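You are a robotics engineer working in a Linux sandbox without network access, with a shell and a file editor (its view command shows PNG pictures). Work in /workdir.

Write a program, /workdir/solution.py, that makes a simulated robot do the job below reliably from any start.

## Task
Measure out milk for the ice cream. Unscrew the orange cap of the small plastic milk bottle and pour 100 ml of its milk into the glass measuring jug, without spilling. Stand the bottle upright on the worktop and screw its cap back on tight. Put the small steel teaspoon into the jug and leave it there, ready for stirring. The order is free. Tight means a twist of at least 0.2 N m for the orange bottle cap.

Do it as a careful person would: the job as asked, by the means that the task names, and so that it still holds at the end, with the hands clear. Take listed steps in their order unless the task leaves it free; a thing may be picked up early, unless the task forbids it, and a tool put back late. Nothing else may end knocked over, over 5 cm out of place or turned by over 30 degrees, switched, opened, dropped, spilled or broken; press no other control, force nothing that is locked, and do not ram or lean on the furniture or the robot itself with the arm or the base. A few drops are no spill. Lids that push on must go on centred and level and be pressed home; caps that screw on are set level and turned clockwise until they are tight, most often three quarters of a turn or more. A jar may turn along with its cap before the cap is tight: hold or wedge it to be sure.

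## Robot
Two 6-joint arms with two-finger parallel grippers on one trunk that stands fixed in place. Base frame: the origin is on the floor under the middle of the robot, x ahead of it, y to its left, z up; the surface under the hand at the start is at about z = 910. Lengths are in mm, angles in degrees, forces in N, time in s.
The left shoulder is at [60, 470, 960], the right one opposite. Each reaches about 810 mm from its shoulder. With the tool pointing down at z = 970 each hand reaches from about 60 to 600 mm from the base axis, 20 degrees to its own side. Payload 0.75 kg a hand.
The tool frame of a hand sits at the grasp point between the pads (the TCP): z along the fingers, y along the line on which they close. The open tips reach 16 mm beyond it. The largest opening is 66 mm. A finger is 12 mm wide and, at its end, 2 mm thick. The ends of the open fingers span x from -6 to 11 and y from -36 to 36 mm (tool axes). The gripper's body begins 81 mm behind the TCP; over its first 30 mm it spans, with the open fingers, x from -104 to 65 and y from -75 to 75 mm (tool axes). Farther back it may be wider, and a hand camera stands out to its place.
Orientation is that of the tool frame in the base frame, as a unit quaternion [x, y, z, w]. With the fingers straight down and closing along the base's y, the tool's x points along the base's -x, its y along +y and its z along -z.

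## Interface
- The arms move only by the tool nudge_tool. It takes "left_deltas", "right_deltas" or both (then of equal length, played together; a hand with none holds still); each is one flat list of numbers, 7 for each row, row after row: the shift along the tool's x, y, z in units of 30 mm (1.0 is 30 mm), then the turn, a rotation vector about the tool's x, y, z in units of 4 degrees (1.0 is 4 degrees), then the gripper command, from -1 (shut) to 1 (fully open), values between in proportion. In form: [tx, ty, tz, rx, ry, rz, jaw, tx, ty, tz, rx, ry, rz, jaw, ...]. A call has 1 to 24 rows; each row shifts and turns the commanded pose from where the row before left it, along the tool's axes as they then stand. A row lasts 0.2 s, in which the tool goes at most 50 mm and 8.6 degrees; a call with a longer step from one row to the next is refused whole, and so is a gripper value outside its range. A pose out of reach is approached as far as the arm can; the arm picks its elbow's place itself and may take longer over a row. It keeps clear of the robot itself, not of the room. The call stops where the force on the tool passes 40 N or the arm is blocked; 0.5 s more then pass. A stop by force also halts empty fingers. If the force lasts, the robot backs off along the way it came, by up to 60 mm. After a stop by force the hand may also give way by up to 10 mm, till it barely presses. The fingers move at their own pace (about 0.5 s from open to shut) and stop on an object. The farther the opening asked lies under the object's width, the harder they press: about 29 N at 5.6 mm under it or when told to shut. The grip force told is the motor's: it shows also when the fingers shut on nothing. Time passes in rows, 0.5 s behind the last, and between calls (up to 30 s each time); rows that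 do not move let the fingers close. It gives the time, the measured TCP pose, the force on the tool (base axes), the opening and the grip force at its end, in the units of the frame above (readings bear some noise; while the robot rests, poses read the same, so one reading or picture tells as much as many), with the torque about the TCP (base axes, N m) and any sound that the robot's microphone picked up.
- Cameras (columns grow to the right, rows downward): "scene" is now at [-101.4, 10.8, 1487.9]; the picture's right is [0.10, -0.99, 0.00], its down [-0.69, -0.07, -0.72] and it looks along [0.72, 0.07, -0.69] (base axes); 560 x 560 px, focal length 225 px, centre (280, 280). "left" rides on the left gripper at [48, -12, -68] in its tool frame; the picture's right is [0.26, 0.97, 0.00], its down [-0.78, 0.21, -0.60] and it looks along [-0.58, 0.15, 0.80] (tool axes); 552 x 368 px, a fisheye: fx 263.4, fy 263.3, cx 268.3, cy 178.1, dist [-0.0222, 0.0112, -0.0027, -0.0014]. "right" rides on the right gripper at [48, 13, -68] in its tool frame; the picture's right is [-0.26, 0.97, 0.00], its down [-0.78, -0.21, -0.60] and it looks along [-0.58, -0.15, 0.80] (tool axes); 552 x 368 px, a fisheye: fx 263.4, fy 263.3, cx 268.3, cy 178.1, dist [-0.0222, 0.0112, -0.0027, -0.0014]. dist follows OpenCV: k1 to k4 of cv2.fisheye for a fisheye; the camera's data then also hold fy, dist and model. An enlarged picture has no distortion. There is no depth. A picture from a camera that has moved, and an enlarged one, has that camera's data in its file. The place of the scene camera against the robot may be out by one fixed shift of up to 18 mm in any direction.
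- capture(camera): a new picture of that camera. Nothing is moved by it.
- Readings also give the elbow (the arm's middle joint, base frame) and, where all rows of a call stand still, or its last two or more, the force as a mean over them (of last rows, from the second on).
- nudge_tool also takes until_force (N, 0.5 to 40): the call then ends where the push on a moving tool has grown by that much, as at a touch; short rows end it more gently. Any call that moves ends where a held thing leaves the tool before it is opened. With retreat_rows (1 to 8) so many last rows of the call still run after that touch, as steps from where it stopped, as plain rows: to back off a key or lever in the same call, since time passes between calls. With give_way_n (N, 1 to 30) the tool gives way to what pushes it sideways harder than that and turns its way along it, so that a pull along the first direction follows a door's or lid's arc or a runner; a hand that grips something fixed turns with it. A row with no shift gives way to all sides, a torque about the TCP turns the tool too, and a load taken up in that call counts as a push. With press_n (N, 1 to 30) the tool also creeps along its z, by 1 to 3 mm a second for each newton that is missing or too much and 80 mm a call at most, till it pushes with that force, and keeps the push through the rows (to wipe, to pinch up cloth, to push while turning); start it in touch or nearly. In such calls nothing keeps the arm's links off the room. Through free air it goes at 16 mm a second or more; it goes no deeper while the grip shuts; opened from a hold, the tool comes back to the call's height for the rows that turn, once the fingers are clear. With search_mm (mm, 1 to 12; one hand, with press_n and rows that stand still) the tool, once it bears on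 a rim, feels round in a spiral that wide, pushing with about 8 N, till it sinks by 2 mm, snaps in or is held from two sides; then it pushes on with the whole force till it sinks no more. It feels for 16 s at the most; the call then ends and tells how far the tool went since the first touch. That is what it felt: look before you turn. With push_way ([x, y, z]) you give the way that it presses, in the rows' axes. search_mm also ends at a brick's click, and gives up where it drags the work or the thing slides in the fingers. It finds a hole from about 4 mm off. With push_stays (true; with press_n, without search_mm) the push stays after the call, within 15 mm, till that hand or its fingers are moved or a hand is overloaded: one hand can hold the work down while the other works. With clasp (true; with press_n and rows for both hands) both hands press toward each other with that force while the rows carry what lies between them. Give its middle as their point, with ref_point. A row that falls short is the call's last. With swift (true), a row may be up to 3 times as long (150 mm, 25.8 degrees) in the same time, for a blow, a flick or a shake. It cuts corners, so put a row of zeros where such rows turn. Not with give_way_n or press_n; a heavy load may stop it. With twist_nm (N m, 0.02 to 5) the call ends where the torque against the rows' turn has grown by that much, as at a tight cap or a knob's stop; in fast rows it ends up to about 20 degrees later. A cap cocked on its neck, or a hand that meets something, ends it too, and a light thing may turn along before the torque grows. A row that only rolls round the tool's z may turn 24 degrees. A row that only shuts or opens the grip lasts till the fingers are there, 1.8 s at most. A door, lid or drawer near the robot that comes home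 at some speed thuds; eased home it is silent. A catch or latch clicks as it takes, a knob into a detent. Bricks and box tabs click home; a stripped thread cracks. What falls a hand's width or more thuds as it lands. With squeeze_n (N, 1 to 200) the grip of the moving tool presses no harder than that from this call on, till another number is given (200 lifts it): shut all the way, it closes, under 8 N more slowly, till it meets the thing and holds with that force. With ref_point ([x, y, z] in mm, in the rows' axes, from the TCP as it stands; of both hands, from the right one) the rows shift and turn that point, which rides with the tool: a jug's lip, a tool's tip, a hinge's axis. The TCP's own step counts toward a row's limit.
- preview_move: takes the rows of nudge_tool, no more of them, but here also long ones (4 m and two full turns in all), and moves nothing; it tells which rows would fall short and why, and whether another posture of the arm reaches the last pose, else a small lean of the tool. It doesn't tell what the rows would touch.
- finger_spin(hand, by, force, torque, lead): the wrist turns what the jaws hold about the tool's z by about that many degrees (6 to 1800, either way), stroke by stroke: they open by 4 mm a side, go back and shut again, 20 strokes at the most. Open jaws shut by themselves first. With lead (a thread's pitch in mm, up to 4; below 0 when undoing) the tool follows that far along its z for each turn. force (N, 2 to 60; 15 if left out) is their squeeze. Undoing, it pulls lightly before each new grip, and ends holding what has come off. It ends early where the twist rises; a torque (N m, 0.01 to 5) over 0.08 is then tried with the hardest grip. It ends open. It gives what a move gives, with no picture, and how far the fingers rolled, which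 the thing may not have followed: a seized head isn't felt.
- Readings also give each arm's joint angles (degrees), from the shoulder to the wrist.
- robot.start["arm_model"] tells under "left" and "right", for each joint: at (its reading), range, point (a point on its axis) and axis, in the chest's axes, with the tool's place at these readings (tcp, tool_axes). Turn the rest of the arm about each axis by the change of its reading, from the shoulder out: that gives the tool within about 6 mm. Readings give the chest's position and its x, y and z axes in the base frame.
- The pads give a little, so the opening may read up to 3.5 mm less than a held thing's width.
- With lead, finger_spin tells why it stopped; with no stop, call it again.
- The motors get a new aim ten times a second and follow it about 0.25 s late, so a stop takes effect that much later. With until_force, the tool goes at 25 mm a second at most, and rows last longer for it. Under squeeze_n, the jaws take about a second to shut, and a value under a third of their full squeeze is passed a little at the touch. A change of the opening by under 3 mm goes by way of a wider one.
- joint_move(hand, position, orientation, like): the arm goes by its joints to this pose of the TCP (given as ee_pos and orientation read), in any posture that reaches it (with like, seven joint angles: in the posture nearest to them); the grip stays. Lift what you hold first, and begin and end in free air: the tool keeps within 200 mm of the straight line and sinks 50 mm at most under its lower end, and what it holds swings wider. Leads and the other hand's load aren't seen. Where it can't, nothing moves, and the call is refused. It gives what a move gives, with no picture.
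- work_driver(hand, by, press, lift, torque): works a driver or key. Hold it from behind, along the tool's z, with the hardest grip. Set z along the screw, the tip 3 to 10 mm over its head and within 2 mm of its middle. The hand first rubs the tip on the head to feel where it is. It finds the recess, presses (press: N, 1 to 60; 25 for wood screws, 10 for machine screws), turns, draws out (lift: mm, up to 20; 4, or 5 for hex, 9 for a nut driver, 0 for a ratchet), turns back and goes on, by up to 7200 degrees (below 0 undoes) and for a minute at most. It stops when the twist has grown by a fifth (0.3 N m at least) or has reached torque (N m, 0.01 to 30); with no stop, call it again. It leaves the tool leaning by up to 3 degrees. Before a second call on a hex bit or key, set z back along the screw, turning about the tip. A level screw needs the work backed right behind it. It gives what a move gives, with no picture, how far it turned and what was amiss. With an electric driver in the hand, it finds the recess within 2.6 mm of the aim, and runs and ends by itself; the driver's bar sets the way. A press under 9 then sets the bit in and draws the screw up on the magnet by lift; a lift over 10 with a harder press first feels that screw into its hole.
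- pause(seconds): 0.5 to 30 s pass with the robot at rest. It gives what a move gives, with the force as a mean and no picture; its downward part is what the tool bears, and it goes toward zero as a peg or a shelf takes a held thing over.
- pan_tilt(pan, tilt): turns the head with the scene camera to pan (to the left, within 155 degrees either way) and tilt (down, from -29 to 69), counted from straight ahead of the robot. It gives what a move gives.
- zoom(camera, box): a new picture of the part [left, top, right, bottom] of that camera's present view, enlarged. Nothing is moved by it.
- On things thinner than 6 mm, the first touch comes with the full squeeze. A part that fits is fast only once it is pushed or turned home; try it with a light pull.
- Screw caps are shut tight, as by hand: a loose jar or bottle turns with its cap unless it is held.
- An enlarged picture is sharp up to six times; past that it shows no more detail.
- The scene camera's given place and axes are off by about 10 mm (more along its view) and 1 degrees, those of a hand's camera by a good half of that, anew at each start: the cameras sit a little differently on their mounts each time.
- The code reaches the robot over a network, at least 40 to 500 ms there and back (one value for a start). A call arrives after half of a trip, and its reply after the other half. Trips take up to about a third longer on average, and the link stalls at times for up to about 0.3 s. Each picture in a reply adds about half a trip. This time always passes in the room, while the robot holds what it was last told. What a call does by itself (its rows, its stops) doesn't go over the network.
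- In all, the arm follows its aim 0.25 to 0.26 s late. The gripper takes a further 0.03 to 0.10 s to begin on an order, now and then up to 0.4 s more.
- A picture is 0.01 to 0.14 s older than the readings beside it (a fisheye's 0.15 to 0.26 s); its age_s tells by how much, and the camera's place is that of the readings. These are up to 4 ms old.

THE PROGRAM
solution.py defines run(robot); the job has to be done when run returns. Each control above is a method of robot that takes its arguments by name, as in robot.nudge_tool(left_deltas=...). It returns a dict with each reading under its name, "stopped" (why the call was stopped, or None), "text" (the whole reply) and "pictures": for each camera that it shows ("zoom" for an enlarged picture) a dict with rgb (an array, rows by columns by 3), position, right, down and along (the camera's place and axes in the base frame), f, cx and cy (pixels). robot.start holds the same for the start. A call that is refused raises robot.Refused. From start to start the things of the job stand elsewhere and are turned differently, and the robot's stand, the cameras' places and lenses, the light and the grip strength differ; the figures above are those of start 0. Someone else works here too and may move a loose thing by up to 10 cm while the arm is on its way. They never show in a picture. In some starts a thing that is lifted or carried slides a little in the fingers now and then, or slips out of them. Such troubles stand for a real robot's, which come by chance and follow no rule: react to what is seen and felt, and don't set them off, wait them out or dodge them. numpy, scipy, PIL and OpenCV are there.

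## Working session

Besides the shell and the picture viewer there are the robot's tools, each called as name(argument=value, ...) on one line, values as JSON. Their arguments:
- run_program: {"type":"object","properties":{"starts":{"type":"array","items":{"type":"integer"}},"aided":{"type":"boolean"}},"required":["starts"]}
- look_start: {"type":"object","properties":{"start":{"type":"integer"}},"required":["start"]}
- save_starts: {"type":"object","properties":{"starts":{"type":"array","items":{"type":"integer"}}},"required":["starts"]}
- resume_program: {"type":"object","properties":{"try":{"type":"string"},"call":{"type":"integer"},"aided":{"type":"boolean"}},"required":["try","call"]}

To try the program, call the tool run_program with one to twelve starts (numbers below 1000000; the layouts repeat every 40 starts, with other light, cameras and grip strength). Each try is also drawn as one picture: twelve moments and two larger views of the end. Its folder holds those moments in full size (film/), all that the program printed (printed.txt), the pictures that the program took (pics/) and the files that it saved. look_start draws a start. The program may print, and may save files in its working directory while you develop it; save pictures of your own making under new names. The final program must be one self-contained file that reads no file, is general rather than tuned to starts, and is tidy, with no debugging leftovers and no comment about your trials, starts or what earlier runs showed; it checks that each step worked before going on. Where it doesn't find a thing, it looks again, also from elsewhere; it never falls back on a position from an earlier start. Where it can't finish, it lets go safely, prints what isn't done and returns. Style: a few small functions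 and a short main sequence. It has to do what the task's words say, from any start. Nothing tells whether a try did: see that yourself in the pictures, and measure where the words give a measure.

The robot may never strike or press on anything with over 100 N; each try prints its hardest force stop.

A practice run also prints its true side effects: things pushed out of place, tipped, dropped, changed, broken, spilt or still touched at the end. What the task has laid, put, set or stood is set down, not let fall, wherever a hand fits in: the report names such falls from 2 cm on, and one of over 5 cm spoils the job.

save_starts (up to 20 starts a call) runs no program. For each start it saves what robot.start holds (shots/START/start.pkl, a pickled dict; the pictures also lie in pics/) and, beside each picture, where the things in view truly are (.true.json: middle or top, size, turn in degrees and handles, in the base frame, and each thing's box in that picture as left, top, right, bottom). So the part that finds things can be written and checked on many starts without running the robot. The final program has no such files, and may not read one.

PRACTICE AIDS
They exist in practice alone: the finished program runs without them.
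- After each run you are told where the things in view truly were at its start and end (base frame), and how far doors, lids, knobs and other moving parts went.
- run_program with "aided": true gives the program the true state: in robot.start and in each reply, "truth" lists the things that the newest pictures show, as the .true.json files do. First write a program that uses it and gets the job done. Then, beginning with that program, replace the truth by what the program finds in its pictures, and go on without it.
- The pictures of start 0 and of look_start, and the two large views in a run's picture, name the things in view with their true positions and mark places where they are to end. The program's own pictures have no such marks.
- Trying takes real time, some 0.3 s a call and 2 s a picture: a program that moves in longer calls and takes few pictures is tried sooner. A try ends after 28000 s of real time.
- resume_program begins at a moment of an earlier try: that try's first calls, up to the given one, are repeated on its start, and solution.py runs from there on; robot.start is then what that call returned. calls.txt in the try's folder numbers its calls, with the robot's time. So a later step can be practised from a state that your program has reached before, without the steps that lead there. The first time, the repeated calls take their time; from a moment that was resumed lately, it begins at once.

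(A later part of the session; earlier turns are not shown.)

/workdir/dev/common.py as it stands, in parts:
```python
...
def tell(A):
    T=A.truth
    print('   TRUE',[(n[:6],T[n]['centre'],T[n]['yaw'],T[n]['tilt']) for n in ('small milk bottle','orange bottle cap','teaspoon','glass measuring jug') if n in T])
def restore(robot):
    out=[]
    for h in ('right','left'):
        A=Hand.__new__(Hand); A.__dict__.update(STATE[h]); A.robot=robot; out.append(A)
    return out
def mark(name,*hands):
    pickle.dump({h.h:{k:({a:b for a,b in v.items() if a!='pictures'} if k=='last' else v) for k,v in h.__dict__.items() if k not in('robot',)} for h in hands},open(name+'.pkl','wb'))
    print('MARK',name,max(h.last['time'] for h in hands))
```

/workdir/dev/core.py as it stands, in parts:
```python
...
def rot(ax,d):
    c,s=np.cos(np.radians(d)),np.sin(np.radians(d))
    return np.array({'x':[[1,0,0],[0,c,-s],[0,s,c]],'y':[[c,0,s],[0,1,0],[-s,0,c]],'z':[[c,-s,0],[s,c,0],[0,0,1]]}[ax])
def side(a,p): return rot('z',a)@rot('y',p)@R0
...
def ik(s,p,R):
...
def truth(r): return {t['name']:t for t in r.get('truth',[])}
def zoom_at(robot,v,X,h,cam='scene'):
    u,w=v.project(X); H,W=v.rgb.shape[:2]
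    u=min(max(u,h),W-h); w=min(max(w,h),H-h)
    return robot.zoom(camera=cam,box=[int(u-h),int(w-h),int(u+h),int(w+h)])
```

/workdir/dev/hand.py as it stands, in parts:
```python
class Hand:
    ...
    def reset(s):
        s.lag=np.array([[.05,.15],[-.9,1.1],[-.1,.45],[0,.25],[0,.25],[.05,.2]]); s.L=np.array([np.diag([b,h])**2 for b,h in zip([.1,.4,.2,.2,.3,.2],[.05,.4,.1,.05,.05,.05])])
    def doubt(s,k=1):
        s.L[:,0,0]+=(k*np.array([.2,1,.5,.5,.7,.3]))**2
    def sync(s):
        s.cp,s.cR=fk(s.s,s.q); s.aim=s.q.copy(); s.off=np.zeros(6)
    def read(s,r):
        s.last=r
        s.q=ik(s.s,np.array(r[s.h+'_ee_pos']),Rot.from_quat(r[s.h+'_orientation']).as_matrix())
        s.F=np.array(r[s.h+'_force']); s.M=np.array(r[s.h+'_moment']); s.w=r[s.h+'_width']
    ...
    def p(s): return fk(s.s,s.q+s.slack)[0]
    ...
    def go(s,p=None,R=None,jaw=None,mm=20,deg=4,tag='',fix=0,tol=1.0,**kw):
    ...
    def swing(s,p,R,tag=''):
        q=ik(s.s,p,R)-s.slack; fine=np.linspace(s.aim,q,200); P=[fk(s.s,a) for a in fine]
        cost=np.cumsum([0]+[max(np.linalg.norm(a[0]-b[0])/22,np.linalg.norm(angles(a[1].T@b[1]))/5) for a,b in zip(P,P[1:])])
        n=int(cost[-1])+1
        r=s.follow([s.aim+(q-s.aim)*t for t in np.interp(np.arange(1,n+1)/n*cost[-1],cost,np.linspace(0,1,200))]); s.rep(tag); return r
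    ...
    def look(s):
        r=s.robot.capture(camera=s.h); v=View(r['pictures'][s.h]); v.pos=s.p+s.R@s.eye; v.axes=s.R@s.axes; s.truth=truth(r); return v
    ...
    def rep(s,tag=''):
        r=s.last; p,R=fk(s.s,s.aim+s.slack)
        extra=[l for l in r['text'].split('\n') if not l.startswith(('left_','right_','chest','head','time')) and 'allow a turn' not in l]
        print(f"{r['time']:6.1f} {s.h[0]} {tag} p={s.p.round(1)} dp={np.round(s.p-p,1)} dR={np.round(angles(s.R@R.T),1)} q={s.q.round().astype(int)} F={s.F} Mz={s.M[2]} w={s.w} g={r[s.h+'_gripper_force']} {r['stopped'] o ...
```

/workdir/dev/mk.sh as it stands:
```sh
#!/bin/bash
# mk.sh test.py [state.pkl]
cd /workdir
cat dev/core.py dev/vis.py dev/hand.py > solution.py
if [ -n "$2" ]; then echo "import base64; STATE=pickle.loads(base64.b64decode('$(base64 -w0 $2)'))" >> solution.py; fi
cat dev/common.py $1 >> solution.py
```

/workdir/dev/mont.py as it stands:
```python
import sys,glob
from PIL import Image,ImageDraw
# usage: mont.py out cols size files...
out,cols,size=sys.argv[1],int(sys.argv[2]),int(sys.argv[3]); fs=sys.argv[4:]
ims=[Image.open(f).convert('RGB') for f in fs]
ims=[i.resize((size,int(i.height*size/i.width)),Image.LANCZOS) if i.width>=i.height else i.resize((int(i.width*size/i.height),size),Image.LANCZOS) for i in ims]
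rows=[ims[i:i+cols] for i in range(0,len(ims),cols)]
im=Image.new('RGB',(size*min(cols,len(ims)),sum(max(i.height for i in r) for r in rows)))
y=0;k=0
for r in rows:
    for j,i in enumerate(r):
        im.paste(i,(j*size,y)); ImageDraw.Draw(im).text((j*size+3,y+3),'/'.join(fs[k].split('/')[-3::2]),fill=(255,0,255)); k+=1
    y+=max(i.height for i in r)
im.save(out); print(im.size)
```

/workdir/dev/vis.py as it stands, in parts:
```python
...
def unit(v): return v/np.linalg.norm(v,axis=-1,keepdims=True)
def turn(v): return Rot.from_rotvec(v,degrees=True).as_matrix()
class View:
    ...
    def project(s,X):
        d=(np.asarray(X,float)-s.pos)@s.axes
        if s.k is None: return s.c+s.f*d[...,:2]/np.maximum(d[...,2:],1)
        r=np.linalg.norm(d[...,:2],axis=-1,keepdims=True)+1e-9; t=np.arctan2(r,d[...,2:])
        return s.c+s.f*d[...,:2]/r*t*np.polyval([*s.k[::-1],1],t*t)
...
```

```bash
cd /workdir; grep -n " 220.[0-9] s" runs/019_start0/calls.txt; cat > dev/t8.py <<'E'
def run2(robot):
    R,L=restore(robot); R.read(robot.start); L.read(robot.start); L.sync(); L.reset(); L.doubt()
    Mc=side(-55,90)@rot('z',-150)
    L.go(L.p+[0,0,60],tag='up')
    L.swing(np.array([362.4,115.1,1140]),Mc,'over'); L.look(); tell(L)
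    L.go(np.array([362.4,115.1,1115]),Mc,tag='over',fix=2); L.look(); tell(L)
    mark('m5',R,L)
E
dev/mk.sh dev/t8.py runs/019_start0/m5.pkl
```

```text
178:178 220.5 s nudge_tool
179:179 220.7 s capture
```

resume_program(try="019_start0", call=179, aided=true)

```text
start 0: the program ran to its end; ended at 232 s after 7 calls; force stops 0; side effects: small milk is still touched; small milk/cap is still touched; picture: runs/020_start0/film.png
truly, at the start (base frame, mm): small milk bottle middle [647.0, -234.0, 1000.0], turned -5.0 degrees; glass measuring jug middle [625.0, 109.0, 968.0], turned -84.0 degrees; quartz worktop top [630.0, -40.0, 910.0], turned -90.0 degrees; teaspoon middle [464.0, 175.0, 917.0], turned -118.0 degrees; steel pot middle [661.0, 466.0, 1000.0], turned -64.0 degrees; orange bottle cap middle [647.0, -234.0, 1085.0], turned -5.0 degrees; top left drawer unit drawer middle [472.0, 622.0, 779.0], slid to 0.0 (shut 0.0, open 475.0)
truly, at the end (base frame, mm): small milk bottle middle [357.0, 118.0, 1000.0], turned 31.0 degrees; glass measuring jug middle [625.0, 109.0, 968.0], turned -84.0 degrees; quartz worktop top [630.0, -40.0, 910.0], turned -90.0 degrees; teaspoon middle [464.0, 175.0, 917.0], turned -118.0 degrees; orange bottle cap middle [357.0, 117.0, 1107.0], turned -35.0 degrees; short whisk middle [720.0, 328.0, 937.0], turned 2.0 degrees; latex finger cot middle [766.0, 1.0, 916.0], turned -28.0 degrees
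truly, parts that move: top left drawer unit drawer slides from 0 (shut) to 475 (open) mm: 0 at the start, 0 to 0 on the way, 0 at the end
 221.7 l up p=[ 424.9  292.  1122.7] dp=[-1.9  0.3  3.4] dR=[-0.4 -0.5 -0.3] q=[ 25   2  77   2  91 -18] F=[-12.6   4.6 -10. ] Mz=-0.02 w=38.7 g=28.7  
 229.0 l over p=[ 361.4  114.5 1139.8] dp=[-1.  -0.6 -0.2] dR=[ 0.6 -0.3 -0.2] q=[ 51  33  25  -3 124 146] F=[-14.9  17.6 -15.6] Mz=-0.08 w=38.7 g=28.6  
   TRUE [('small ', [357.0, 118.0, 1000.0], 31.0, 0), ('orange', [356.0, 116.0, 1131.0], -36.0, 1), ('teaspo', [464.0, 175.0, 917.0], -118.0, 0), ('glass ', [625.0, 109.0, 968.0], -84.0, 0)]
 231.2 l over p=[ 362.8  114.8 1115. ] dp=[ 0.4 -0.3  0. ] dR=[-0.3 -0.2  0.1] q=[ 50  27  42  -2 113 147] F=[ 1.7 -1.5 -6.5] Mz=0.03 w=38.7 g=28.8  
   TRUE [('small ', [357.0, 118.0, 1000.0], 31.0, 0), ('orange', [357.0, 117.0, 1107.0], -35.0, 0), ('teaspo', [464.0, 175.0, 917.0], -118.0, 0), ('glass ', [625.0, 109.0, 968.0], -84.0, 0)]
MARK m5 231.2
```

```bash
cd /workdir; tail -1 runs/020_start0/calls.txt; python dev/mont.py /tmp/m.png 2 700 $(ls runs/020_start0/pics/*left.png | tail -2)
```

```text
186 231.4 s capture
(1400, 466)
```

View /tmp/m.png

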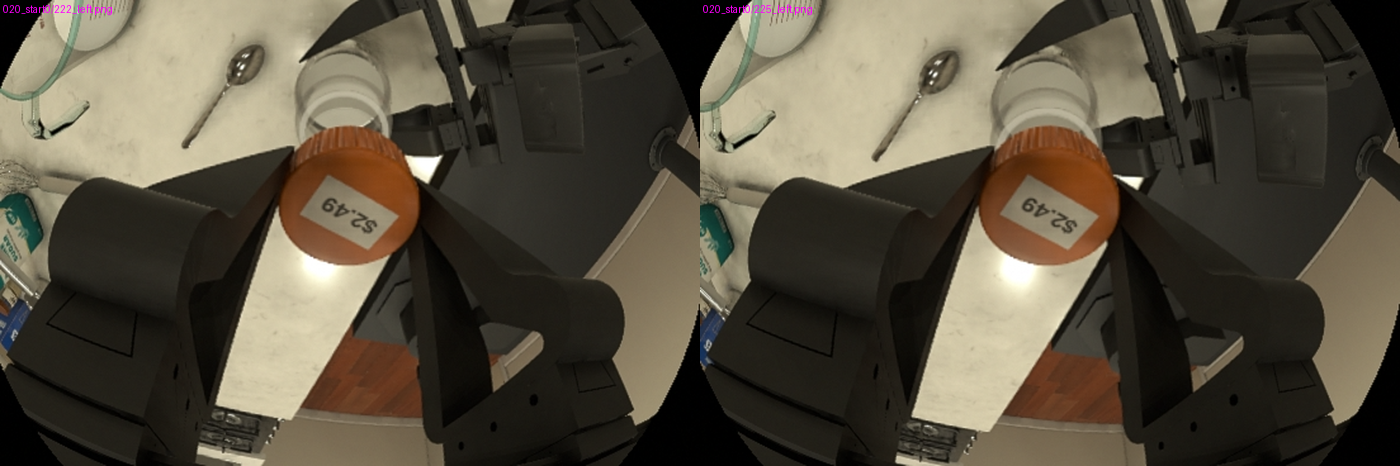

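```bash
cd /workdir; cat > dev/t9.py <<'E'
def tell(A):
    T=A.truth
    print('   TRUE',[(n[:6],T[n]['centre'],T[n]['yaw'],T[n]['tilt']) for n in ('small milk bottle','orange bottle cap') if n in T])
def run2(robot):
    R,L=restore(robot); R.read(robot.start); L.read(robot.start)
    Mc=side(-55,90)@rot('z',-150); P=np.array([362.4,115.1,1095.4])
    for dz in (8,3,-1,-5):
        L.go(P+[0,0,dz],Mc,tag='down',mm=3,free=dz>5); L.look(); tell(L)
    for k in range(10):
        r=robot.nudge_tool(left_deltas=[0,0,0,0,0,1,-1]*8,twist_nm=.3); L.read(r); L.rep('turn'); L.look(); tell(L)
        if r['stopped']: break
    r=robot.pause(seconds=1); print(r['text'])
    r=robot.nudge_tool(left_deltas=[0,0,0,0,0,.1,-1]*4); L.read(r); L.rep('more'); L.look(); tell(L)
    r=robot.nudge_tool(left_deltas=[0,0,0,0,0,.1,-1]*4); L.read(r); L.rep('more'); L.look(); tell(L)
E
dev/mk.sh dev/t9.py runs/020_start0/m5.pkl
```

```text
(no output)
```

resume_program(try="020_start0", call=186, aided=true)

```text
start 0: the program ran to its end; ended at 266 s after 31 calls; force stops 0; side effects: small milk is still touched; small milk/cap is still touched; picture: runs/021_start0/film.png
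truly, at the start (base frame, mm): small milk bottle middle [647.0, -234.0, 1000.0], turned -5.0 degrees; glass measuring jug middle [625.0, 109.0, 968.0], turned -84.0 degrees; quartz worktop top [630.0, -40.0, 910.0], turned -90.0 degrees; teaspoon middle [464.0, 175.0, 917.0], turned -118.0 degrees; steel pot middle [661.0, 466.0, 1000.0], turned -64.0 degrees; orange bottle cap middle [647.0, -234.0, 1085.0], turned -5.0 degrees; top left drawer unit drawer middle [472.0, 622.0, 779.0], slid to 0.0 (shut 0.0, open 475.0)
truly, at the end (base frame, mm): small milk bottle middle [355.0, 117.0, 1001.0], turned 28.0 degrees; glass measuring jug middle [625.0, 109.0, 968.0], turned -84.0 degrees; quartz worktop top [630.0, -40.0, 910.0], turned -90.0 degrees; teaspoon middle [464.0, 175.0, 917.0], turned -118.0 degrees; orange bottle cap middle [355.0, 119.0, 1086.0], turned 51.0 degrees; short whisk middle [720.0, 328.0, 937.0], turned 2.0 degrees; latex finger cot middle [766.0, 1.0, 916.0], turned -28.0 degrees
truly, parts that move: top left drawer unit drawer slides from 0 (shut) to 475 (open) mm: 0 at the start, 0 to 0 on the way, 0 at the end
.8] dR=[ -0.3   0.6 168.6] q=[ 50  23  51  -2 107 -45] F=[-1.8 -0.3 -4.7] Mz=0.07 w=38.5 g=28.8  
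   TRUE [('small ', [357.0, 118.0, 1001.0], 31.0, 1), ('orange', [356.0, 119.0, 1086.0], 133.0, 1)]
 255.6 l turn p=[ 361.9  117.4 1094.1] dp=[-0.5  2.3  3.7] dR=[ -0.4   0.3 136.4] q=[ 50  23  51  -2 107 -77] F=[-10.3  11.9 -17. ] Mz=0.08 w=38.5 g=28.5  
   TRUE [('small ', [357.0, 118.0, 1001.0], 31.0, 1), ('orange', [356.0, 119.0, 1086.0], 101.0, 1)]
 258.2 l turn p=[ 362.1  117.5 1093.9] dp=[-0.3  2.4  3.5] dR=[ -0.4   0.2 105.3] q=[  50   23   51   -2  107 -108] F=[-1.2  0.2 -5.5] Mz=0.29 w=38.5 g=28.1  
   TRUE [('small ', [357.0, 118.0, 1001.0], 31.0, 1), ('orange', [356.0, 119.0, 1086.0], 70.0, 1)]
 260.6 l turn p=[ 361.9  117.  1093.9] dp=[-0.5  1.9  3.5] dR=[-0.4  0.3 85.7] q=[  50   24   51   -2  107 -128] F=[-4.5  5.4 -6.1] Mz=-0.05 w=38.8 g=28.5 stopped in row 6 (left hand): the torque grew by the amount asked; the commanded pose is now the measured one ['stopped in row 6 (left hand): the torque grew by the amount asked; the commanded pose is now the measured one']
   TRUE [('small ', [356.0, 117.0, 1001.0], 28.0, 1), ('orange', [356.0, 119.0, 1086.0], 51.0, 1)]
time: 262.6
left_ee_pos: [360.1, 121.8, 1091.7]
left_orientation: [1.0, 0.023, 0.003, -0.016]
left_force: [-4.8, 4.1, -5.0]
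left_mean force: [-4.73, 4.85, -4.97]
left_moment: [-0.14, -0.27, -0.01]
left_width: 38.8
left_gripper_force: 28.8
left_joint angles: [49.9, 23.6, 0.0, 50.9, -1.5, 106.6, -127.9]
left_elbow: [173.0, 337.3, 1210.9]
right_ee_pos: [378.9, 110.2, 993.4]
right_orientation: [-0.238, 0.729, 0.21, 0.606]
right_force: [1.1, 2.7, 1.2]
right_mean force: [1.46, 2.68, 0.8]
right_moment: [-0.07, 0.25, 0.09]
right_width: 58.4
right_gripper_force: 28.6
right_joint angles: [70.6, 35.8, 0.0, 82.0, -112.5, 35.9, 124.8]
right_elbow: [134.1, -259.7, 1171.2]
chest position: [0.2, -0.0, 960.1]
chest axes: [[1.0, 0.0, 0.0], [0.0, 1.0, 0.0], [0.0, 0.0, 1.0]]
head pan, tilt: [5.8, 43.8]
 264.1 l more p=[ 361.6  117.  1093.8] dp=[-0.8  1.9  3.4] dR=[-0.3  0.3 85.5] q=[  50   24   51   -2  107 -128] F=[ -9.4  11.5 -12.4] Mz=0.25 w=38.8 g=29.0  
   TRUE [('small ', [355.0, 117.0, 1001.0], 28.0, 1), ('orange', [355.0, 119.0, 1085.0], 51.0, 1)]
 265.8 l more p=[ 361.4  116.9 1094. ] dp=[-1.   1.8  3.6] dR=[-0.3  0.3 85.1] q=[  50   24   51   -2  107 -128] F=[-15.7  16.1 -16.9] Mz=0.69 w=38.8 g=28.9  
   TRUE [('small ', [355.0, 117.0, 1001.0], 28.0, 1), ('orange', [355.0, 119.0, 1086.0], 51.0, 1)]
```

```bash
cd /workdir; cut -c1-420 runs/021_start0/printed.txt | head -32
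```

```text
 233.2 l down p=[ 362.9  115.6 1107.4] dp=[0.5 0.5 4. ] dR=[-0.8 -0.7 -0.2] q=[ 50  25  46  -2 109 146] F=[ 17.5 -21.5  14.6] Mz=-0.02 w=38.7 g=28.7  
   TRUE [('small ', [357.0, 118.0, 1000.0], 31.0, 0), ('orange', [357.0, 117.0, 1100.0], -36.0, 1)]
 234.6 l down p=[ 362.9  115.8 1101.6] dp=[0.5 0.7 3.2] dR=[-0.4 -0.3  0.2] q=[ 50  25  48  -2 109 147] F=[ 12.4 -15.    9.7] Mz=-0.03 w=38.7 g=29.1  
   TRUE [('small ', [357.0, 117.0, 1000.0], 31.0, 0), ('orange', [357.0, 118.0, 1094.0], -35.0, 0)]
 236.1 l down p=[ 362.7  115.6 1095.8] dp=[0.3 0.5 1.4] dR=[-0.2 -0.   0.2] q=[ 50  24  49  -2 108 147] F=[ 15.1 -19.   12.8] Mz=0.03 w=38.7 g=28.6  
   TRUE [('small ', [357.0, 117.0, 1000.0], 31.0, 0), ('orange', [357.0, 118.0, 1088.0], -35.0, 0)]
 237.5 l down p=[ 362.1  116.  1095.8] dp=[-0.3  0.9  5.4] dR=[-0.6 -0.4  0.2] q=[ 50  24  50  -2 107 147] F=[ 15.6 -19.6  15.6] Mz=0.1 w=38.7 g=28.8  
   TRUE [('small ', [357.0, 118.0, 1000.0], 31.0, 0), ('orange', [356.0, 118.0, 1088.0], -35.0, 0)]
 240.1 l turn p=[ 361.3  116.6 1095.6] dp=[-1.1  1.5  5.2] dR=[ -0.5  -0.4 -31.6] q=[ 50  23  51  -2 107 115] F=[ 7.2 -9.1 10.1] Mz=0.07 w=38.7 g=28.6  
   TRUE [('small ', [356.0, 118.0, 1000.0], 31.0, 0), ('orange', [356.0, 118.0, 1087.0], -67.0, 1)]
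 242.7 l turn p=[ 360.9  116.8 1095.4] dp=[-1.5  1.7  5. ] dR=[ -0.5  -0.4 -63.6] q=[ 50  23  51  -1 107  83] F=[ 4.1 -8.4  5.3] Mz=0.1 w=38.7 g=28.3  
   TRUE [('small ', [356.0, 118.0, 1001.0], 31.0, 1), ('orange', [355.0, 118.0, 1087.0], -99.0, 1)]
 245.3 l turn p=[ 361.1  117.1 1095.1] dp=[-1.3  2.   4.7] dR=[ -0.3  -0.6 -95.5] q=[ 50  23  51  -2 107  51] F=[ 6.6 -8.7  6.1] Mz=0.08 w=38.6 g=29.1  
   TRUE [('small ', [356.0, 118.0, 1001.0], 31.0, 1), ('orange', [356.0, 119.0, 1087.0], -131.0, 1)]
 247.9 l turn p=[ 361.3  117.1 1094.6] dp=[-1.1  2.   4.2] dR=[  -0.    -0.8 -127.7] q=[ 50  23  51  -2 106  19] F=[-4.8  4.7 -8.3] Mz=0.11 w=38.5 g=29.5  
   TRUE [('small ', [357.0, 118.0, 1001.0], 31.0, 1), ('orange', [356.0, 119.0, 1087.0], -163.0, 1)]
 250.4 l turn p=[ 361.5  117.2 1094.4] dp=[-0.9  2.1  4. ] dR=[   0.2   -0.7 -159.5] q=[ 50  23  51  -2 107 -13] F=[-2.4  2.2 -6.9] Mz=0.1 w=38.5 g=28.9  
   TRUE [('small ', [357.0, 118.0, 1001.0], 31.0, 1), ('orange', [356.0, 119.0, 1086.0], 165.0, 1)]
 253.0 l turn p=[ 361.8  117.5 1094.2] dp=[-0.6  2.4  3.8] dR=[ -0.3   0.6 168.6] q=[ 50  23  51  -2 107 -45] F=[-1.8 -0.3 -4.7] Mz=0.07 w=38.5 g=28.8  
   TRUE [('small ', [357.0, 118.0, 1001.0], 31.0, 1), ('orange', [356.0, 119.0, 1086.0], 133.0, 1)]
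 255.6 l turn p=[ 361.9  117.4 1094.1] dp=[-0.5  2.3  3.7] dR=[ -0.4   0.3 136.4] q=[ 50  23  51  -2 107 -77] F=[-10.3  11.9 -17. ] Mz=0.08 w=38.5 g=28.5  
   TRUE [('small ', [357.0, 118.0, 1001.0], 31.0, 1), ('orange', [356.0, 119.0, 1086.0], 101.0, 1)]
 258.2 l turn p=[ 362.1  117.5 1093.9] dp=[-0.3  2.4  3.5] dR=[ -0.4   0.2 105.3] q=[  50   23   51   -2  107 -108] F=[-1.2  0.2 -5.5] Mz=0.29 w=38.5 g=28.1  
   TRUE [('small ', [357.0, 118.0, 1001.0], 31.0, 1), ('orange', [356.0, 119.0, 1086.0], 70.0, 1)]
 260.6 l turn p=[ 361.9  117.  1093.9] dp=[-0.5  1.9  3.5] dR=[-0.4  0.3 85.7] q=[  50   24   51   -2  107 -128] F=[-4.5  5.4 -6.1] Mz=-0.05 w=38.8 g=28.5 stopped in row 6 (left hand): the torque grew by the amount asked; the commanded pose is now the measured one ['stopped in row 6 (left hand): the torque grew by the amount asked; the commanded pose is now the measured one']
   TRUE [('small ', [356.0, 117.0, 1001.0], 28.0, 1), ('orange', [356.0, 119.0, 1086.0], 51.0, 1)]
time: 262.6
left_ee_pos: [360.1, 121.8, 1091.7]
left_orientation: [1.0, 0.023, 0.003, -0.016]
left_force: [-4.8, 4.1, -5.0]
left_mean force: [-4.73, 4.85, -4.97]
left_moment: [-0.14, -0.27, -0.01]
```

```bash
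cd /workdir; cat > dev/t10.py <<'E'
def tell(A):
    T=A.truth
    print('   TRUE',[(n[:6],T[n]['centre'],T[n]['yaw'],T[n]['tilt']) for n in ('small milk bottle','orange bottle cap') if n in T])
def run2(robot):
    R,L=restore(robot); R.read(robot.start); L.read(robot.start)
    for off,tilt in (([2.5,0,0],0),([0,4,0],0),([-4,-4,0],0),([0,0,0],3),([0,0,0],6)):
        print('==',off,tilt)
        Mc=rot('x',tilt)@side(-55,90)@rot('z',-150); P=np.array([362.4,115.1,1095.4])+off+[0,-tilt*.27,0]
        L.go(P+[0,0,20],Mc,tag='over',fix=2); L.go(P+[0,0,14],Mc,tag='over',fix=2); L.look(); tell(L)
        L.go(P+[0,0,-8],Mc,tag='down',mm=3,free=False); L.look(); tell(L)
        r=L.go(R=Mc@rot('z',70),tag='turn',free=False,deg=6); L.look(); tell(L)
        L.go(L.p+[0,0,12],tag='pull',free=False); L.look(); tell(L)
        L.go(P+[0,0,0],tag='pull',free=False)
        r=L.go(R=Mc,tag='unturn',free=False,deg=6); L.go(P+[0,0,20],tag='up'); L.look(); tell(L)
E
dev/mk.sh dev/t10.py runs/020_start0/m5.pkl
```

```text
(no output)
```

resume_program(try="020_start0", call=186, aided=true)

```text
start 0: the program ran to its end; ended at 316 s after 77 calls; force stops 1, the hardest at 40 N; side effects: small milk is still touched; small milk/cap is still touched; picture: runs/022_start0/film.png
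truly, at the start (base frame, mm): small milk bottle middle [647.0, -234.0, 1000.0], turned -5.0 degrees; glass measuring jug middle [625.0, 109.0, 968.0], turned -84.0 degrees; quartz worktop top [630.0, -40.0, 910.0], turned -90.0 degrees; teaspoon middle [464.0, 175.0, 917.0], turned -118.0 degrees; steel pot middle [661.0, 466.0, 1000.0], turned -64.0 degrees; orange bottle cap middle [647.0, -234.0, 1085.0], turned -5.0 degrees; top left drawer unit drawer middle [472.0, 622.0, 779.0], slid to 0.0 (shut 0.0, open 475.0)
truly, at the end (base frame, mm): small milk bottle middle [357.0, 117.0, 1000.0], turned 30.0 degrees; glass measuring jug middle [625.0, 109.0, 968.0], turned -84.0 degrees; quartz worktop top [630.0, -40.0, 910.0], turned -90.0 degrees; teaspoon middle [464.0, 175.0, 917.0], turned -118.0 degrees; orange bottle cap middle [356.0, 117.0, 1112.0], turned -34.0 degrees; short whisk middle [720.0, 328.0, 937.0], turned 2.0 degrees; latex finger cot middle [766.0, 1.0, 916.0], turned -28.0 degrees
truly, parts that move: top left drawer unit drawer slides from 0 (shut) to 475 (open) mm: 0 at the start, 0 to 0 on the way, 0 at the end
.2 -0.4  0.8] dR=[-0.5  0.1  0. ] q=[ 51  27  45  -3 112 147] F=[ 17.  -23.2  10.1] Mz=-0.04 w=38.7 g=28.8  ['stops so far: 1, the hardest at 40 N']
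 301.5 l up p=[ 362.9  114.6 1116.9] dp=[0.5 0.3 1.5] dR=[-0.3 -0.1  0.3] q=[ 51  30  35  -4 118 147] F=[-14.7  20.2 -15.4] Mz=0.0 w=38.7 g=29.0  ['stops so far: 1, the hardest at 40 N']
   TRUE [('small ', [357.0, 117.0, 1001.0], 30.0, 1), ('orange', [357.0, 117.0, 1113.0], -34.0, 2)]
== [0, 0, 0] 6
 302.7 l over p=[ 362.8  112.8 1116. ] dp=[ 0.4 -0.6  0.6] dR=[-0.2  0.1 -0.1] q=[ 52  35  27  -6 124 146] F=[-15.2  20.6 -14.6] Mz=-0.01 w=38.7 g=28.9  ['stops so far: 1, the hardest at 40 N']
 303.6 l over p=[ 362.1  113.9 1108.7] dp=[-0.3  0.4 -0.7] dR=[ 0.2  0.2 -0.1] q=[ 52  33  33  -6 121 146] F=[ 19.3 -24.   15.2] Mz=-0.04 w=38.7 g=28.6  ['stops so far: 1, the hardest at 40 N']
   TRUE [('small ', [357.0, 116.0, 1001.0], 30.0, 1), ('orange', [356.0, 116.0, 1106.0], -35.0, 5)]
 306.2 l down p=[ 359.8  115.8 1102.2] dp=[-2.6  2.3 14.8] dR=[-1.9 -1.4  0.2] q=[ 52  27  44  -6 113 147] F=[ 14.6 -19.1  20.2] Mz=0.04 w=38.7 g=28.4  ['stops so far: 1, the hardest at 40 N']
   TRUE [('small ', [356.0, 117.0, 1000.0], 30.0, 0), ('orange', [354.0, 118.0, 1099.0], -34.0, 4)]
 309.5 l turn p=[ 361.9  113.6 1093. ] dp=[-0.5  0.2  5.6] dR=[-0.7 -0.4  0.3] q=[ 52  29  43  -6 114  77] F=[-10.8  11.7  -2.6] Mz=0.03 w=38.7 g=28.7  ['stops so far: 1, the hardest at 40 N']
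   TRUE [('small ', [356.0, 117.0, 1000.0], 30.0, 0), ('orange', [357.0, 116.0, 1089.0], -104.0, 6)]
 310.7 l pull p=[ 362.2  113.4 1103.9] dp=[ 0.2 -0.2 -1.1] dR=[-0.2 -0.1  0.1] q=[ 52  31  36  -6 118  77] F=[-14.7  20.4 -13.7] Mz=-0.01 w=38.7 g=29.1  ['stops so far: 1, the hardest at 40 N']
   TRUE [('small ', [357.0, 117.0, 1000.0], 30.0, 0), ('orange', [358.0, 116.0, 1101.0], -104.0, 7)]
 311.9 l pull p=[ 362.2  113.7 1094.5] dp=[-0.2  0.2 -0.9] dR=[ 0.1  0.1 -0.2] q=[ 52  30  40  -6 116  77] F=[ 19.2 -23.7  13.3] Mz=0.01 w=38.7 g=28.9  ['stops so far: 1, the hardest at 40 N']
 314.9 l unturn p=[ 361.6  114.4 1100.7] dp=[-0.8  0.9  5.3] dR=[-0.6 -0.4 -0.1] q=[ 52  30  40  -6 116 147] F=[ 18.8 -25.1  14. ] Mz=-0.05 w=38.7 g=29.3  ['stops so far: 1, the hardest at 40 N']
 315.8 l up p=[ 362.   113.5 1115.6] dp=[-0.4  0.   0.2] dR=[-0.1 -0.1 -0. ] q=[ 52  34  29  -6 123 146] F=[-15.4  19.8 -14.7] Mz=0.0 w=38.7 g=28.9  ['stops so far: 1, the hardest at 40 N']
   TRUE [('small ', [357.0, 117.0, 1000.0], 30.0, 0), ('orange', [356.0, 117.0, 1112.0], -34.0, 3)]
```

```bash
cd /workdir; sed 's/q=\[[^]]*\]//; s/w=.*//' runs/022_start0/printed.txt | cut -c1-150 | grep -v "unturn" | awk '/TRUE/{print prev, $0; next}{prev=substr($0,1,95)} /==/{print}' | sed "s/TRUE \[('small ', //; s/('orange', //"
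```

```text
== [2.5, 0, 0] 0
 236.1 l over p=[ 365.6  113.7 1107.5] dp=[ 0.7 -1.4 -1.9] dR=[-0.2  0.4  0.1]  F=[-4.3  3.8  5    [357.0, 117.0, 1000.0], 31.0, 0), [360.0, 115.0, 1099.0], -35.0, 0)]
 238.7 l down p=[ 362.4  116.6 1108.4] dp=[-2.5  1.5 21. ] dR=[-2.5 -2.   0.4]  F=[ 14.8 -18.      [355.0, 118.0, 1001.0], 31.0, 1), [357.0, 118.0, 1100.0], -35.0, 3)]
 242.1 l turn p=[ 361.   115.3 1097.2] dp=[-3.9  0.2  9.8] dR=[-1.  -0.5  1.3]  F=[ 3.8 -7.1 22    [356.0, 117.0, 1000.0], 31.0, 0), [354.0, 116.0, 1091.0], -99.0, 23)]
 243.5 l pull p=[ 362.5  114.  1097.6] dp=[  1.5  -1.3 -11.6] dR=[1.1 1.1 1. ]  F=[-17.6  20.8     [357.0, 117.0, 1000.0], 30.0, 0), [355.0, 115.0, 1092.0], -99.0, 22)]
 248.7 l up p=[ 366.1  114.2 1111.7] dp=[ 1.2 -0.9 -3.7] dR=[0.1 0.2 0. ]  F=[-16.   18.  -14.3    [358.0, 117.0, 1000.0], 31.0, 0), [361.0, 115.0, 1106.0], -32.0, 19)]
== [0, 4, 0] 0
 253.3 l over p=[ 361.9  119.3 1110.2] dp=[-0.5  0.2  0.8] dR=[-0.1 -0.1  0.1]  F=[ 7.2 -7.3 16    [358.0, 116.0, 1000.0], 31.0, 0), [356.0, 119.0, 1104.0], -32.0, 19)]
 255.9 l down p=[ 361.   121.7 1106.8] dp=[-1.4  2.6 19.4] dR=[-2.  -2.1 -0.2]  F=[ 13.1 -13.3     [358.0, 116.0, 1000.0], 31.0, 0), [356.0, 122.0, 1101.0], -35.0, 7)]
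 259.3 l turn p=[ 368.1  126.7 1102.5] dp=[ 5.7  7.6 15.1] dR=[-1.2 -1.9  2. ]  F=[ 3.   6.  17    [354.0, 118.0, 1001.0], 31.0, 3), [364.0, 129.0, 1098.0], -102.0, 11)]
 260.7 l pull p=[ 369.2  125.5 1110.3] dp=[ 1.1 -1.2 -4.2] dR=[ 0.3  0.4 -0.4]  F=[-14.5  15.5     [356.0, 117.0, 1001.0], 30.0, 1), [365.0, 128.0, 1105.0], -103.0, 12)]
 266.1 l up p=[ 363.9  119.2 1112.7] dp=[ 1.5  0.1 -2.7] dR=[-0.   0.4 -0.1]  F=[-15.2  17.5 -1    [357.0, 117.0, 1000.0], 30.0, 0), [358.0, 122.0, 1109.0], -33.0, 10)]
== [-4, -4, 0] 0
 269.9 l over p=[ 358.5  110.5 1109.8] dp=[ 0.1 -0.6  0.4] dR=[ 0.1 -0.1 -0.1]  F=[ 19.9 -21.9     [357.0, 117.0, 1000.0], 30.0, 0), [352.0, 113.0, 1105.0], -33.0, 10)]
 272.4 l down p=[ 355.4  112.1 1107.7] dp=[-3.   1.  20.3] dR=[-2.6 -1.9 -0.3]  F=[ 14.  -17.3     [356.0, 117.0, 1001.0], 30.0, 1), [349.0, 115.0, 1103.0], -33.0, 12)]
 275.8 l turn p=[ 366.6  124.2 1107.3] dp=[ 8.2 13.1 19.9] dR=[-1.2 -2.6  2.5]  F=[ 8.1  3.  26    [356.0, 116.0, 1000.0], 30.0, 1), [362.0, 126.0, 1103.0], -101.0, 8)]
 277.2 l pull p=[ 366.1  123.7 1117.3] dp=[-0.5 -0.5 -2.1] dR=[ 0.   0.1 -0.3]  F=[-15.8  17.2     [357.0, 116.0, 1000.0], 30.0, 0), [362.0, 126.0, 1113.0], -104.0, 9)]
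 282.6 l up p=[ 358.4  110.6 1113. ] dp=[ 0.  -0.5 -2.4] dR=[ 0.   0.3 -0.2]  F=[-14.4  18.4 -1    [357.0, 116.0, 1000.0], 30.0, 0), [353.0, 112.0, 1110.0], -35.0, 5)]
== [0, 0, 0] 3
 288.4 l over p=[ 360.8  114.3 1109.1] dp=[-1.6 -0.  -0.3] dR=[ 0.   0.2 -0.4]  F=[ 17.9 -21.5     [357.0, 116.0, 1000.0], 30.0, 0), [355.0, 116.0, 1106.0], -35.0, 8)]
 291.0 l down p=[ 361.9  114.4 1093.1] dp=[-0.5  0.1  5.7] dR=[-0.5 -0.6  0.1]  F=[ 16.8 -19.7     [357.0, 116.0, 1000.0], 30.0, 0), [356.0, 116.0, 1090.0], -34.0, 8)]
 294.5 l turn p=[ 362.8  113.7 1090.4] dp=[ 0.4 -0.6  3. ] dR=[-0.7 -0.5  0.3]  F=[-2.3  2.8  8    [357.0, 116.0, 1000.0], 30.0, 0), [358.0, 116.0, 1087.0], -104.0, 1)]
 296.2 l pull p=[ 363.6  111.5 1091.8] dp=[0. 0. 0.] dR=[0. 0. 0.]  F=[-15.1  17.5 -16.3] Mz=0.    [358.0, 116.0, 1001.0], 29.0, 1), [358.0, 114.0, 1088.0], -105.0, 1)]
 301.5 l up p=[ 362.9  114.6 1116.9] dp=[0.5 0.3 1.5] dR=[-0.3 -0.1  0.3]  F=[-14.7  20.2 -15.4    [357.0, 117.0, 1001.0], 30.0, 1), [357.0, 117.0, 1113.0], -34.0, 2)]
== [0, 0, 0] 6
 303.6 l over p=[ 362.1  113.9 1108.7] dp=[-0.3  0.4 -0.7] dR=[ 0.2  0.2 -0.1]  F=[ 19.3 -24.      [357.0, 116.0, 1001.0], 30.0, 1), [356.0, 116.0, 1106.0], -35.0, 5)]
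 306.2 l down p=[ 359.8  115.8 1102.2] dp=[-2.6  2.3 14.8] dR=[-1.9 -1.4  0.2]  F=[ 14.6 -19.1     [356.0, 117.0, 1000.0], 30.0, 0), [354.0, 118.0, 1099.0], -34.0, 4)]
 309.5 l turn p=[ 361.9  113.6 1093. ] dp=[-0.5  0.2  5.6] dR=[-0.7 -0.4  0.3]  F=[-10.8  11.7     [356.0, 117.0, 1000.0], 30.0, 0), [357.0, 116.0, 1089.0], -104.0, 6)]
 310.7 l pull p=[ 362.2  113.4 1103.9] dp=[ 0.2 -0.2 -1.1] dR=[-0.2 -0.1  0.1]  F=[-14.7  20.4     [357.0, 117.0, 1000.0], 30.0, 0), [358.0, 116.0, 1101.0], -104.0, 7)]
 315.8 l up p=[ 362.   113.5 1115.6] dp=[-0.4  0.   0.2] dR=[-0.1 -0.1 -0. ]  F=[-15.4  19.8 -1    [357.0, 117.0, 1000.0], 30.0, 0), [356.0, 117.0, 1112.0], -34.0, 3)]
```

```bash
cd /workdir
cat > dev/t11.py <<'E'
def run2(robot):
    R,L=restore(robot); R.read(robot.start); L.read(robot.start)
    Mc=side(-55,90)@rot('z',-150); P=np.array([362.4,115.1,1095.4])
    for dx,dz in ((0,30),(-25,30),(-25,50),(-15,40)):
        L.go(P+[0,0,dz]+Mc[:,0]*dx,Mc,tag='view',fix=1); v=L.look(); tell(L); zoom_at(robot,v,P-[0,0,22],75,'left')
E
dev/mk.sh dev/t11.py runs/020_start0/m5.pkl
```

```text
(no output)
```

resume_program(try="020_start0", call=186, aided=true)

```text
start 0: the program ran to its end; ended at 241 s after 15 calls; force stops 0; side effects: small milk is still touched; small milk/cap is still touched; picture: runs/023_start0/film.png
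truly, at the start (base frame, mm): small milk bottle middle [647.0, -234.0, 1000.0], turned -5.0 degrees; glass measuring jug middle [625.0, 109.0, 968.0], turned -84.0 degrees; quartz worktop top [630.0, -40.0, 910.0], turned -90.0 degrees; teaspoon middle [464.0, 175.0, 917.0], turned -118.0 degrees; steel pot middle [661.0, 466.0, 1000.0], turned -64.0 degrees; orange bottle cap middle [647.0, -234.0, 1085.0], turned -5.0 degrees; top left drawer unit drawer middle [472.0, 622.0, 779.0], slid to 0.0 (shut 0.0, open 475.0)
truly, at the end (base frame, mm): small milk bottle middle [357.0, 118.0, 1000.0], turned 31.0 degrees; glass measuring jug middle [625.0, 109.0, 968.0], turned -84.0 degrees; quartz worktop top [630.0, -40.0, 910.0], turned -90.0 degrees; teaspoon middle [464.0, 175.0, 917.0], turned -118.0 degrees; orange bottle cap middle [356.0, 131.0, 1125.0], turned -35.0 degrees; short whisk middle [720.0, 328.0, 937.0], turned 2.0 degrees; latex finger cot middle [766.0, 1.0, 916.0], turned -28.0 degrees
truly, parts that move: top left drawer unit drawer slides from 0 (shut) to 475 (open) mm: 0 at the start, 0 to 0 on the way, 0 at the end
 233.5 l view p=[ 363.6  114.7 1125.1] dp=[ 1.2 -0.4 -0.3] dR=[-0.2 -0.3  0.1] q=[ 50  28  36  -2 116 147] F=[ 4.9 -6.4  8.9] Mz=0.02 w=38.7 g=28.8  
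   TRUE [('small ', [357.0, 118.0, 1000.0], 31.0, 0), ('orange', [358.0, 116.0, 1117.0], -35.0, 0), ('teaspo', [464.0, 175.0, 917.0], -118.0, 0), ('glass ', [625.0, 109.0, 968.0], -84.0, 0)]
 235.1 l view p=[ 361.   140.3 1125.6] dp=[0.8 0.2 0.2] dR=[-0.2 -0.2 -0.2] q=[ 48  21  48  -2 112 144] F=[ 15.1 -19.3  13.9] Mz=0.05 w=38.7 g=28.5  
   TRUE [('small ', [357.0, 118.0, 1000.0], 31.0, 0), ('orange', [355.0, 142.0, 1117.0], -36.0, 0), ('teaspo', [464.0, 175.0, 917.0], -118.0, 0), ('glass ', [625.0, 109.0, 968.0], -84.0, 0)]
 237.7 l view p=[ 361.3  140.2 1145.3] dp=[ 1.   0.2 -0.1] dR=[-0.  -0.1  0.2] q=[ 48  25  38  -2 118 145] F=[ 2.4 -1.2  5.3] Mz=-0.01 w=38.7 g=28.8  
   TRUE [('small ', [357.0, 118.0, 1000.0], 31.0, 0), ('orange', [356.0, 142.0, 1137.0], -35.0, 0), ('teaspo', [464.0, 175.0, 917.0], -118.0, 0), ('glass ', [625.0, 109.0, 968.0], -84.0, 0)]
 240.0 l view p=[ 361.6  129.4 1132.6] dp=[ 0.6 -0.7 -2.8] dR=[ 0.4  0.2 -0.1] q=[ 49  26  39  -2 117 145] F=[-12.6  15.2 -13.6] Mz=0.03 w=38.7 g=28.9  
   TRUE [('small ', [357.0, 118.0, 1000.0], 31.0, 0), ('orange', [356.0, 131.0, 1125.0], -35.0, 1), ('teaspo', [464.0, 175.0, 917.0], -118.0, 0), ('glass ', [625.0, 109.0, 968.0], -84.0, 0)]
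```

```bash
cd /workdir; python dev/mont.py /tmp/m.png 4 460 $(ls runs/023_start0/pics/*left.png | tail -4) runs/023_start0/pics/*zoom.png; cat $(ls runs/023_start0/pics/*zoom.json | tail -1); cat $(ls runs/023_start0/pics/*left.json | tail -1)
```

```text
(1840, 766)
{"position": [378.9, 83.9, 1195.9], "right": [-0.9262, -0.3767, -0.0166], "down": [-0.3022, 0.7152, 0.6303], "along": [-0.2256, 0.5888, -0.7761], "f": 759.8, "cx": 231.3, "cy": 612.8, "age_s": 0.199}{"position": [378.9, 83.9, 1195.9], "right": [-0.9261, -0.3768, -0.0166], "down": [-0.3022, 0.7151, 0.6304], "along": [-0.2257, 0.5889, -0.7761], "f": 263.4, "cx": 268.3, "cy": 178.1, "fy": 263.3, "dist": [-0.0222, 0.0112, -0.0027, -0.0014], "model": "fisheye", "age_s": 0.219}
```

View /tmp/m.png

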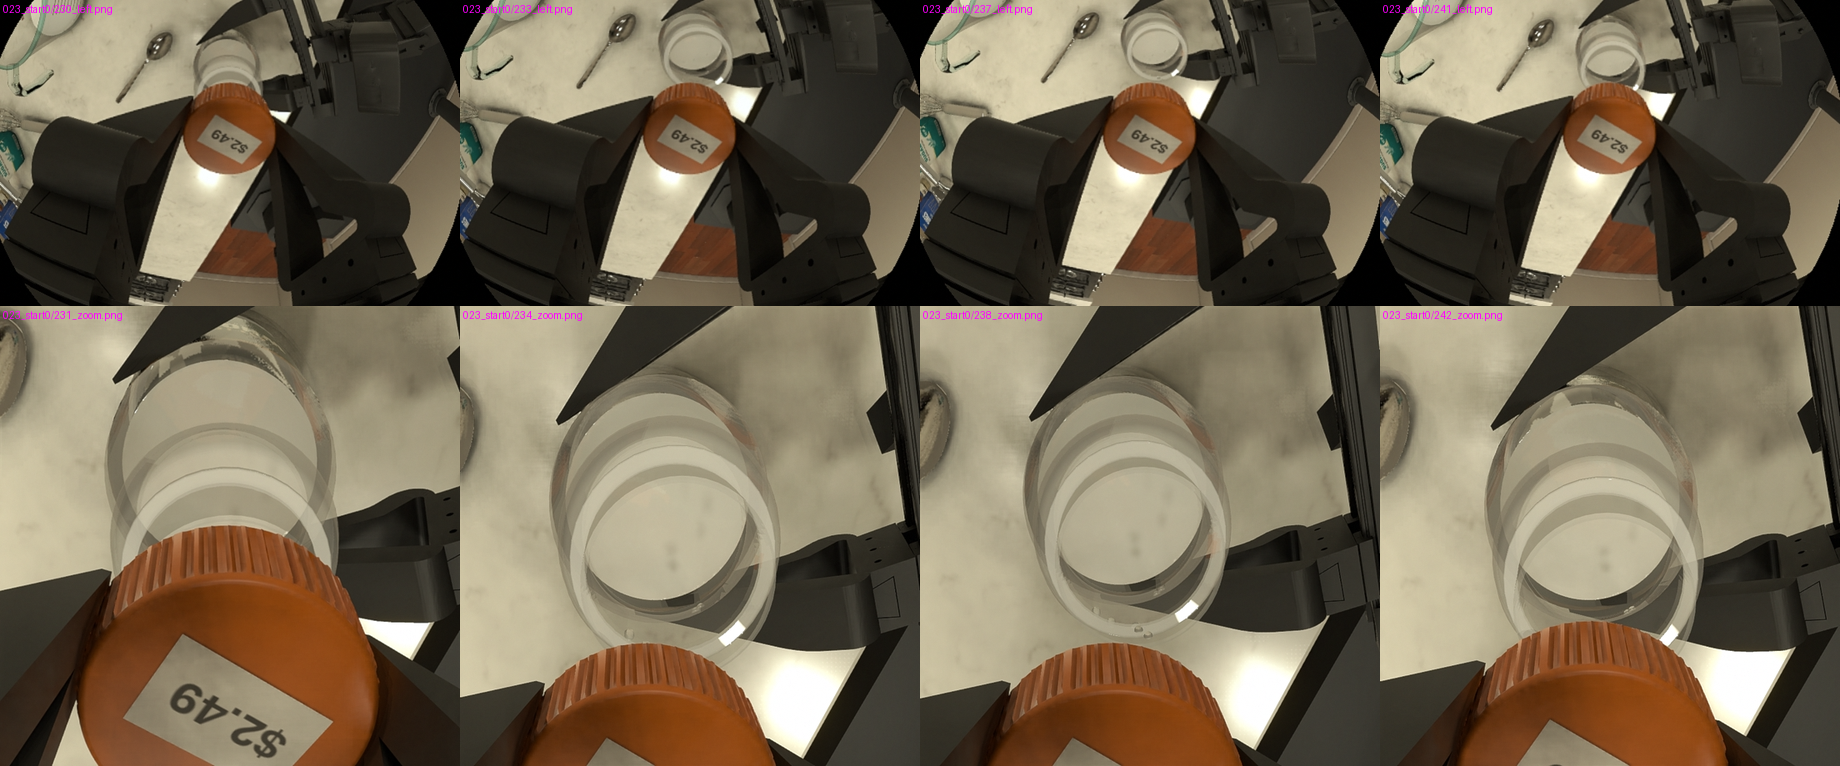

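```bash
cd /workdir
cat > dev/t12.py <<'E'
def run2(robot):
    s=robot.start; T=truth(s); sc=View(s['pictures']['scene']); json.dump(T,open('truth.json','w'))
    R=Hand(robot,'right'); L=Hand(robot,'left')
    if R.p[1]>-450: R.go([300,-470,1158],side(0,90))
    P=np.array([[x,y,z] for x in (260,740) for y in (-440,380) for z in (910,1100)],float); uv=sc.project(P); print(uv.min(0),uv.max(0))
    for y in (-200,150): zoom_at(robot,sc,np.array([500,y,950.]),sc.f*.43)
    for n in ('small milk bottle','glass measuring jug','teaspoon'): zoom_at(robot,sc,np.array(T[n]['centre']),47)
    S=T['teaspoon']; A=L if S['centre'][1]>0 else R; yaw=S['yaw']; d=rot('z',yaw)[:,0]; G=np.array(S['centre'])-48*d
    for h in (130,60):
        best=None
        for lean in (0,10,20,30):
            out=unit((G-[60,-470*A.s,960])*[1,1,0]); M=turn(np.cross(out,Z)*lean)@side(yaw,90); q=ik(A.s,G-M[:,2]*h,M)
            if q[2]>30 and q[4]<124: break
        if abs(q[5])>172: M=M@rot('z',10)
        A.swing(G-M[:,2]*h,M,f'lean{lean}'); v=A.look(); zoom_at(robot,v,np.array(S['centre']),130,A.h)
E
dev/mk.sh dev/t12.py
```

```text
(no output)
```

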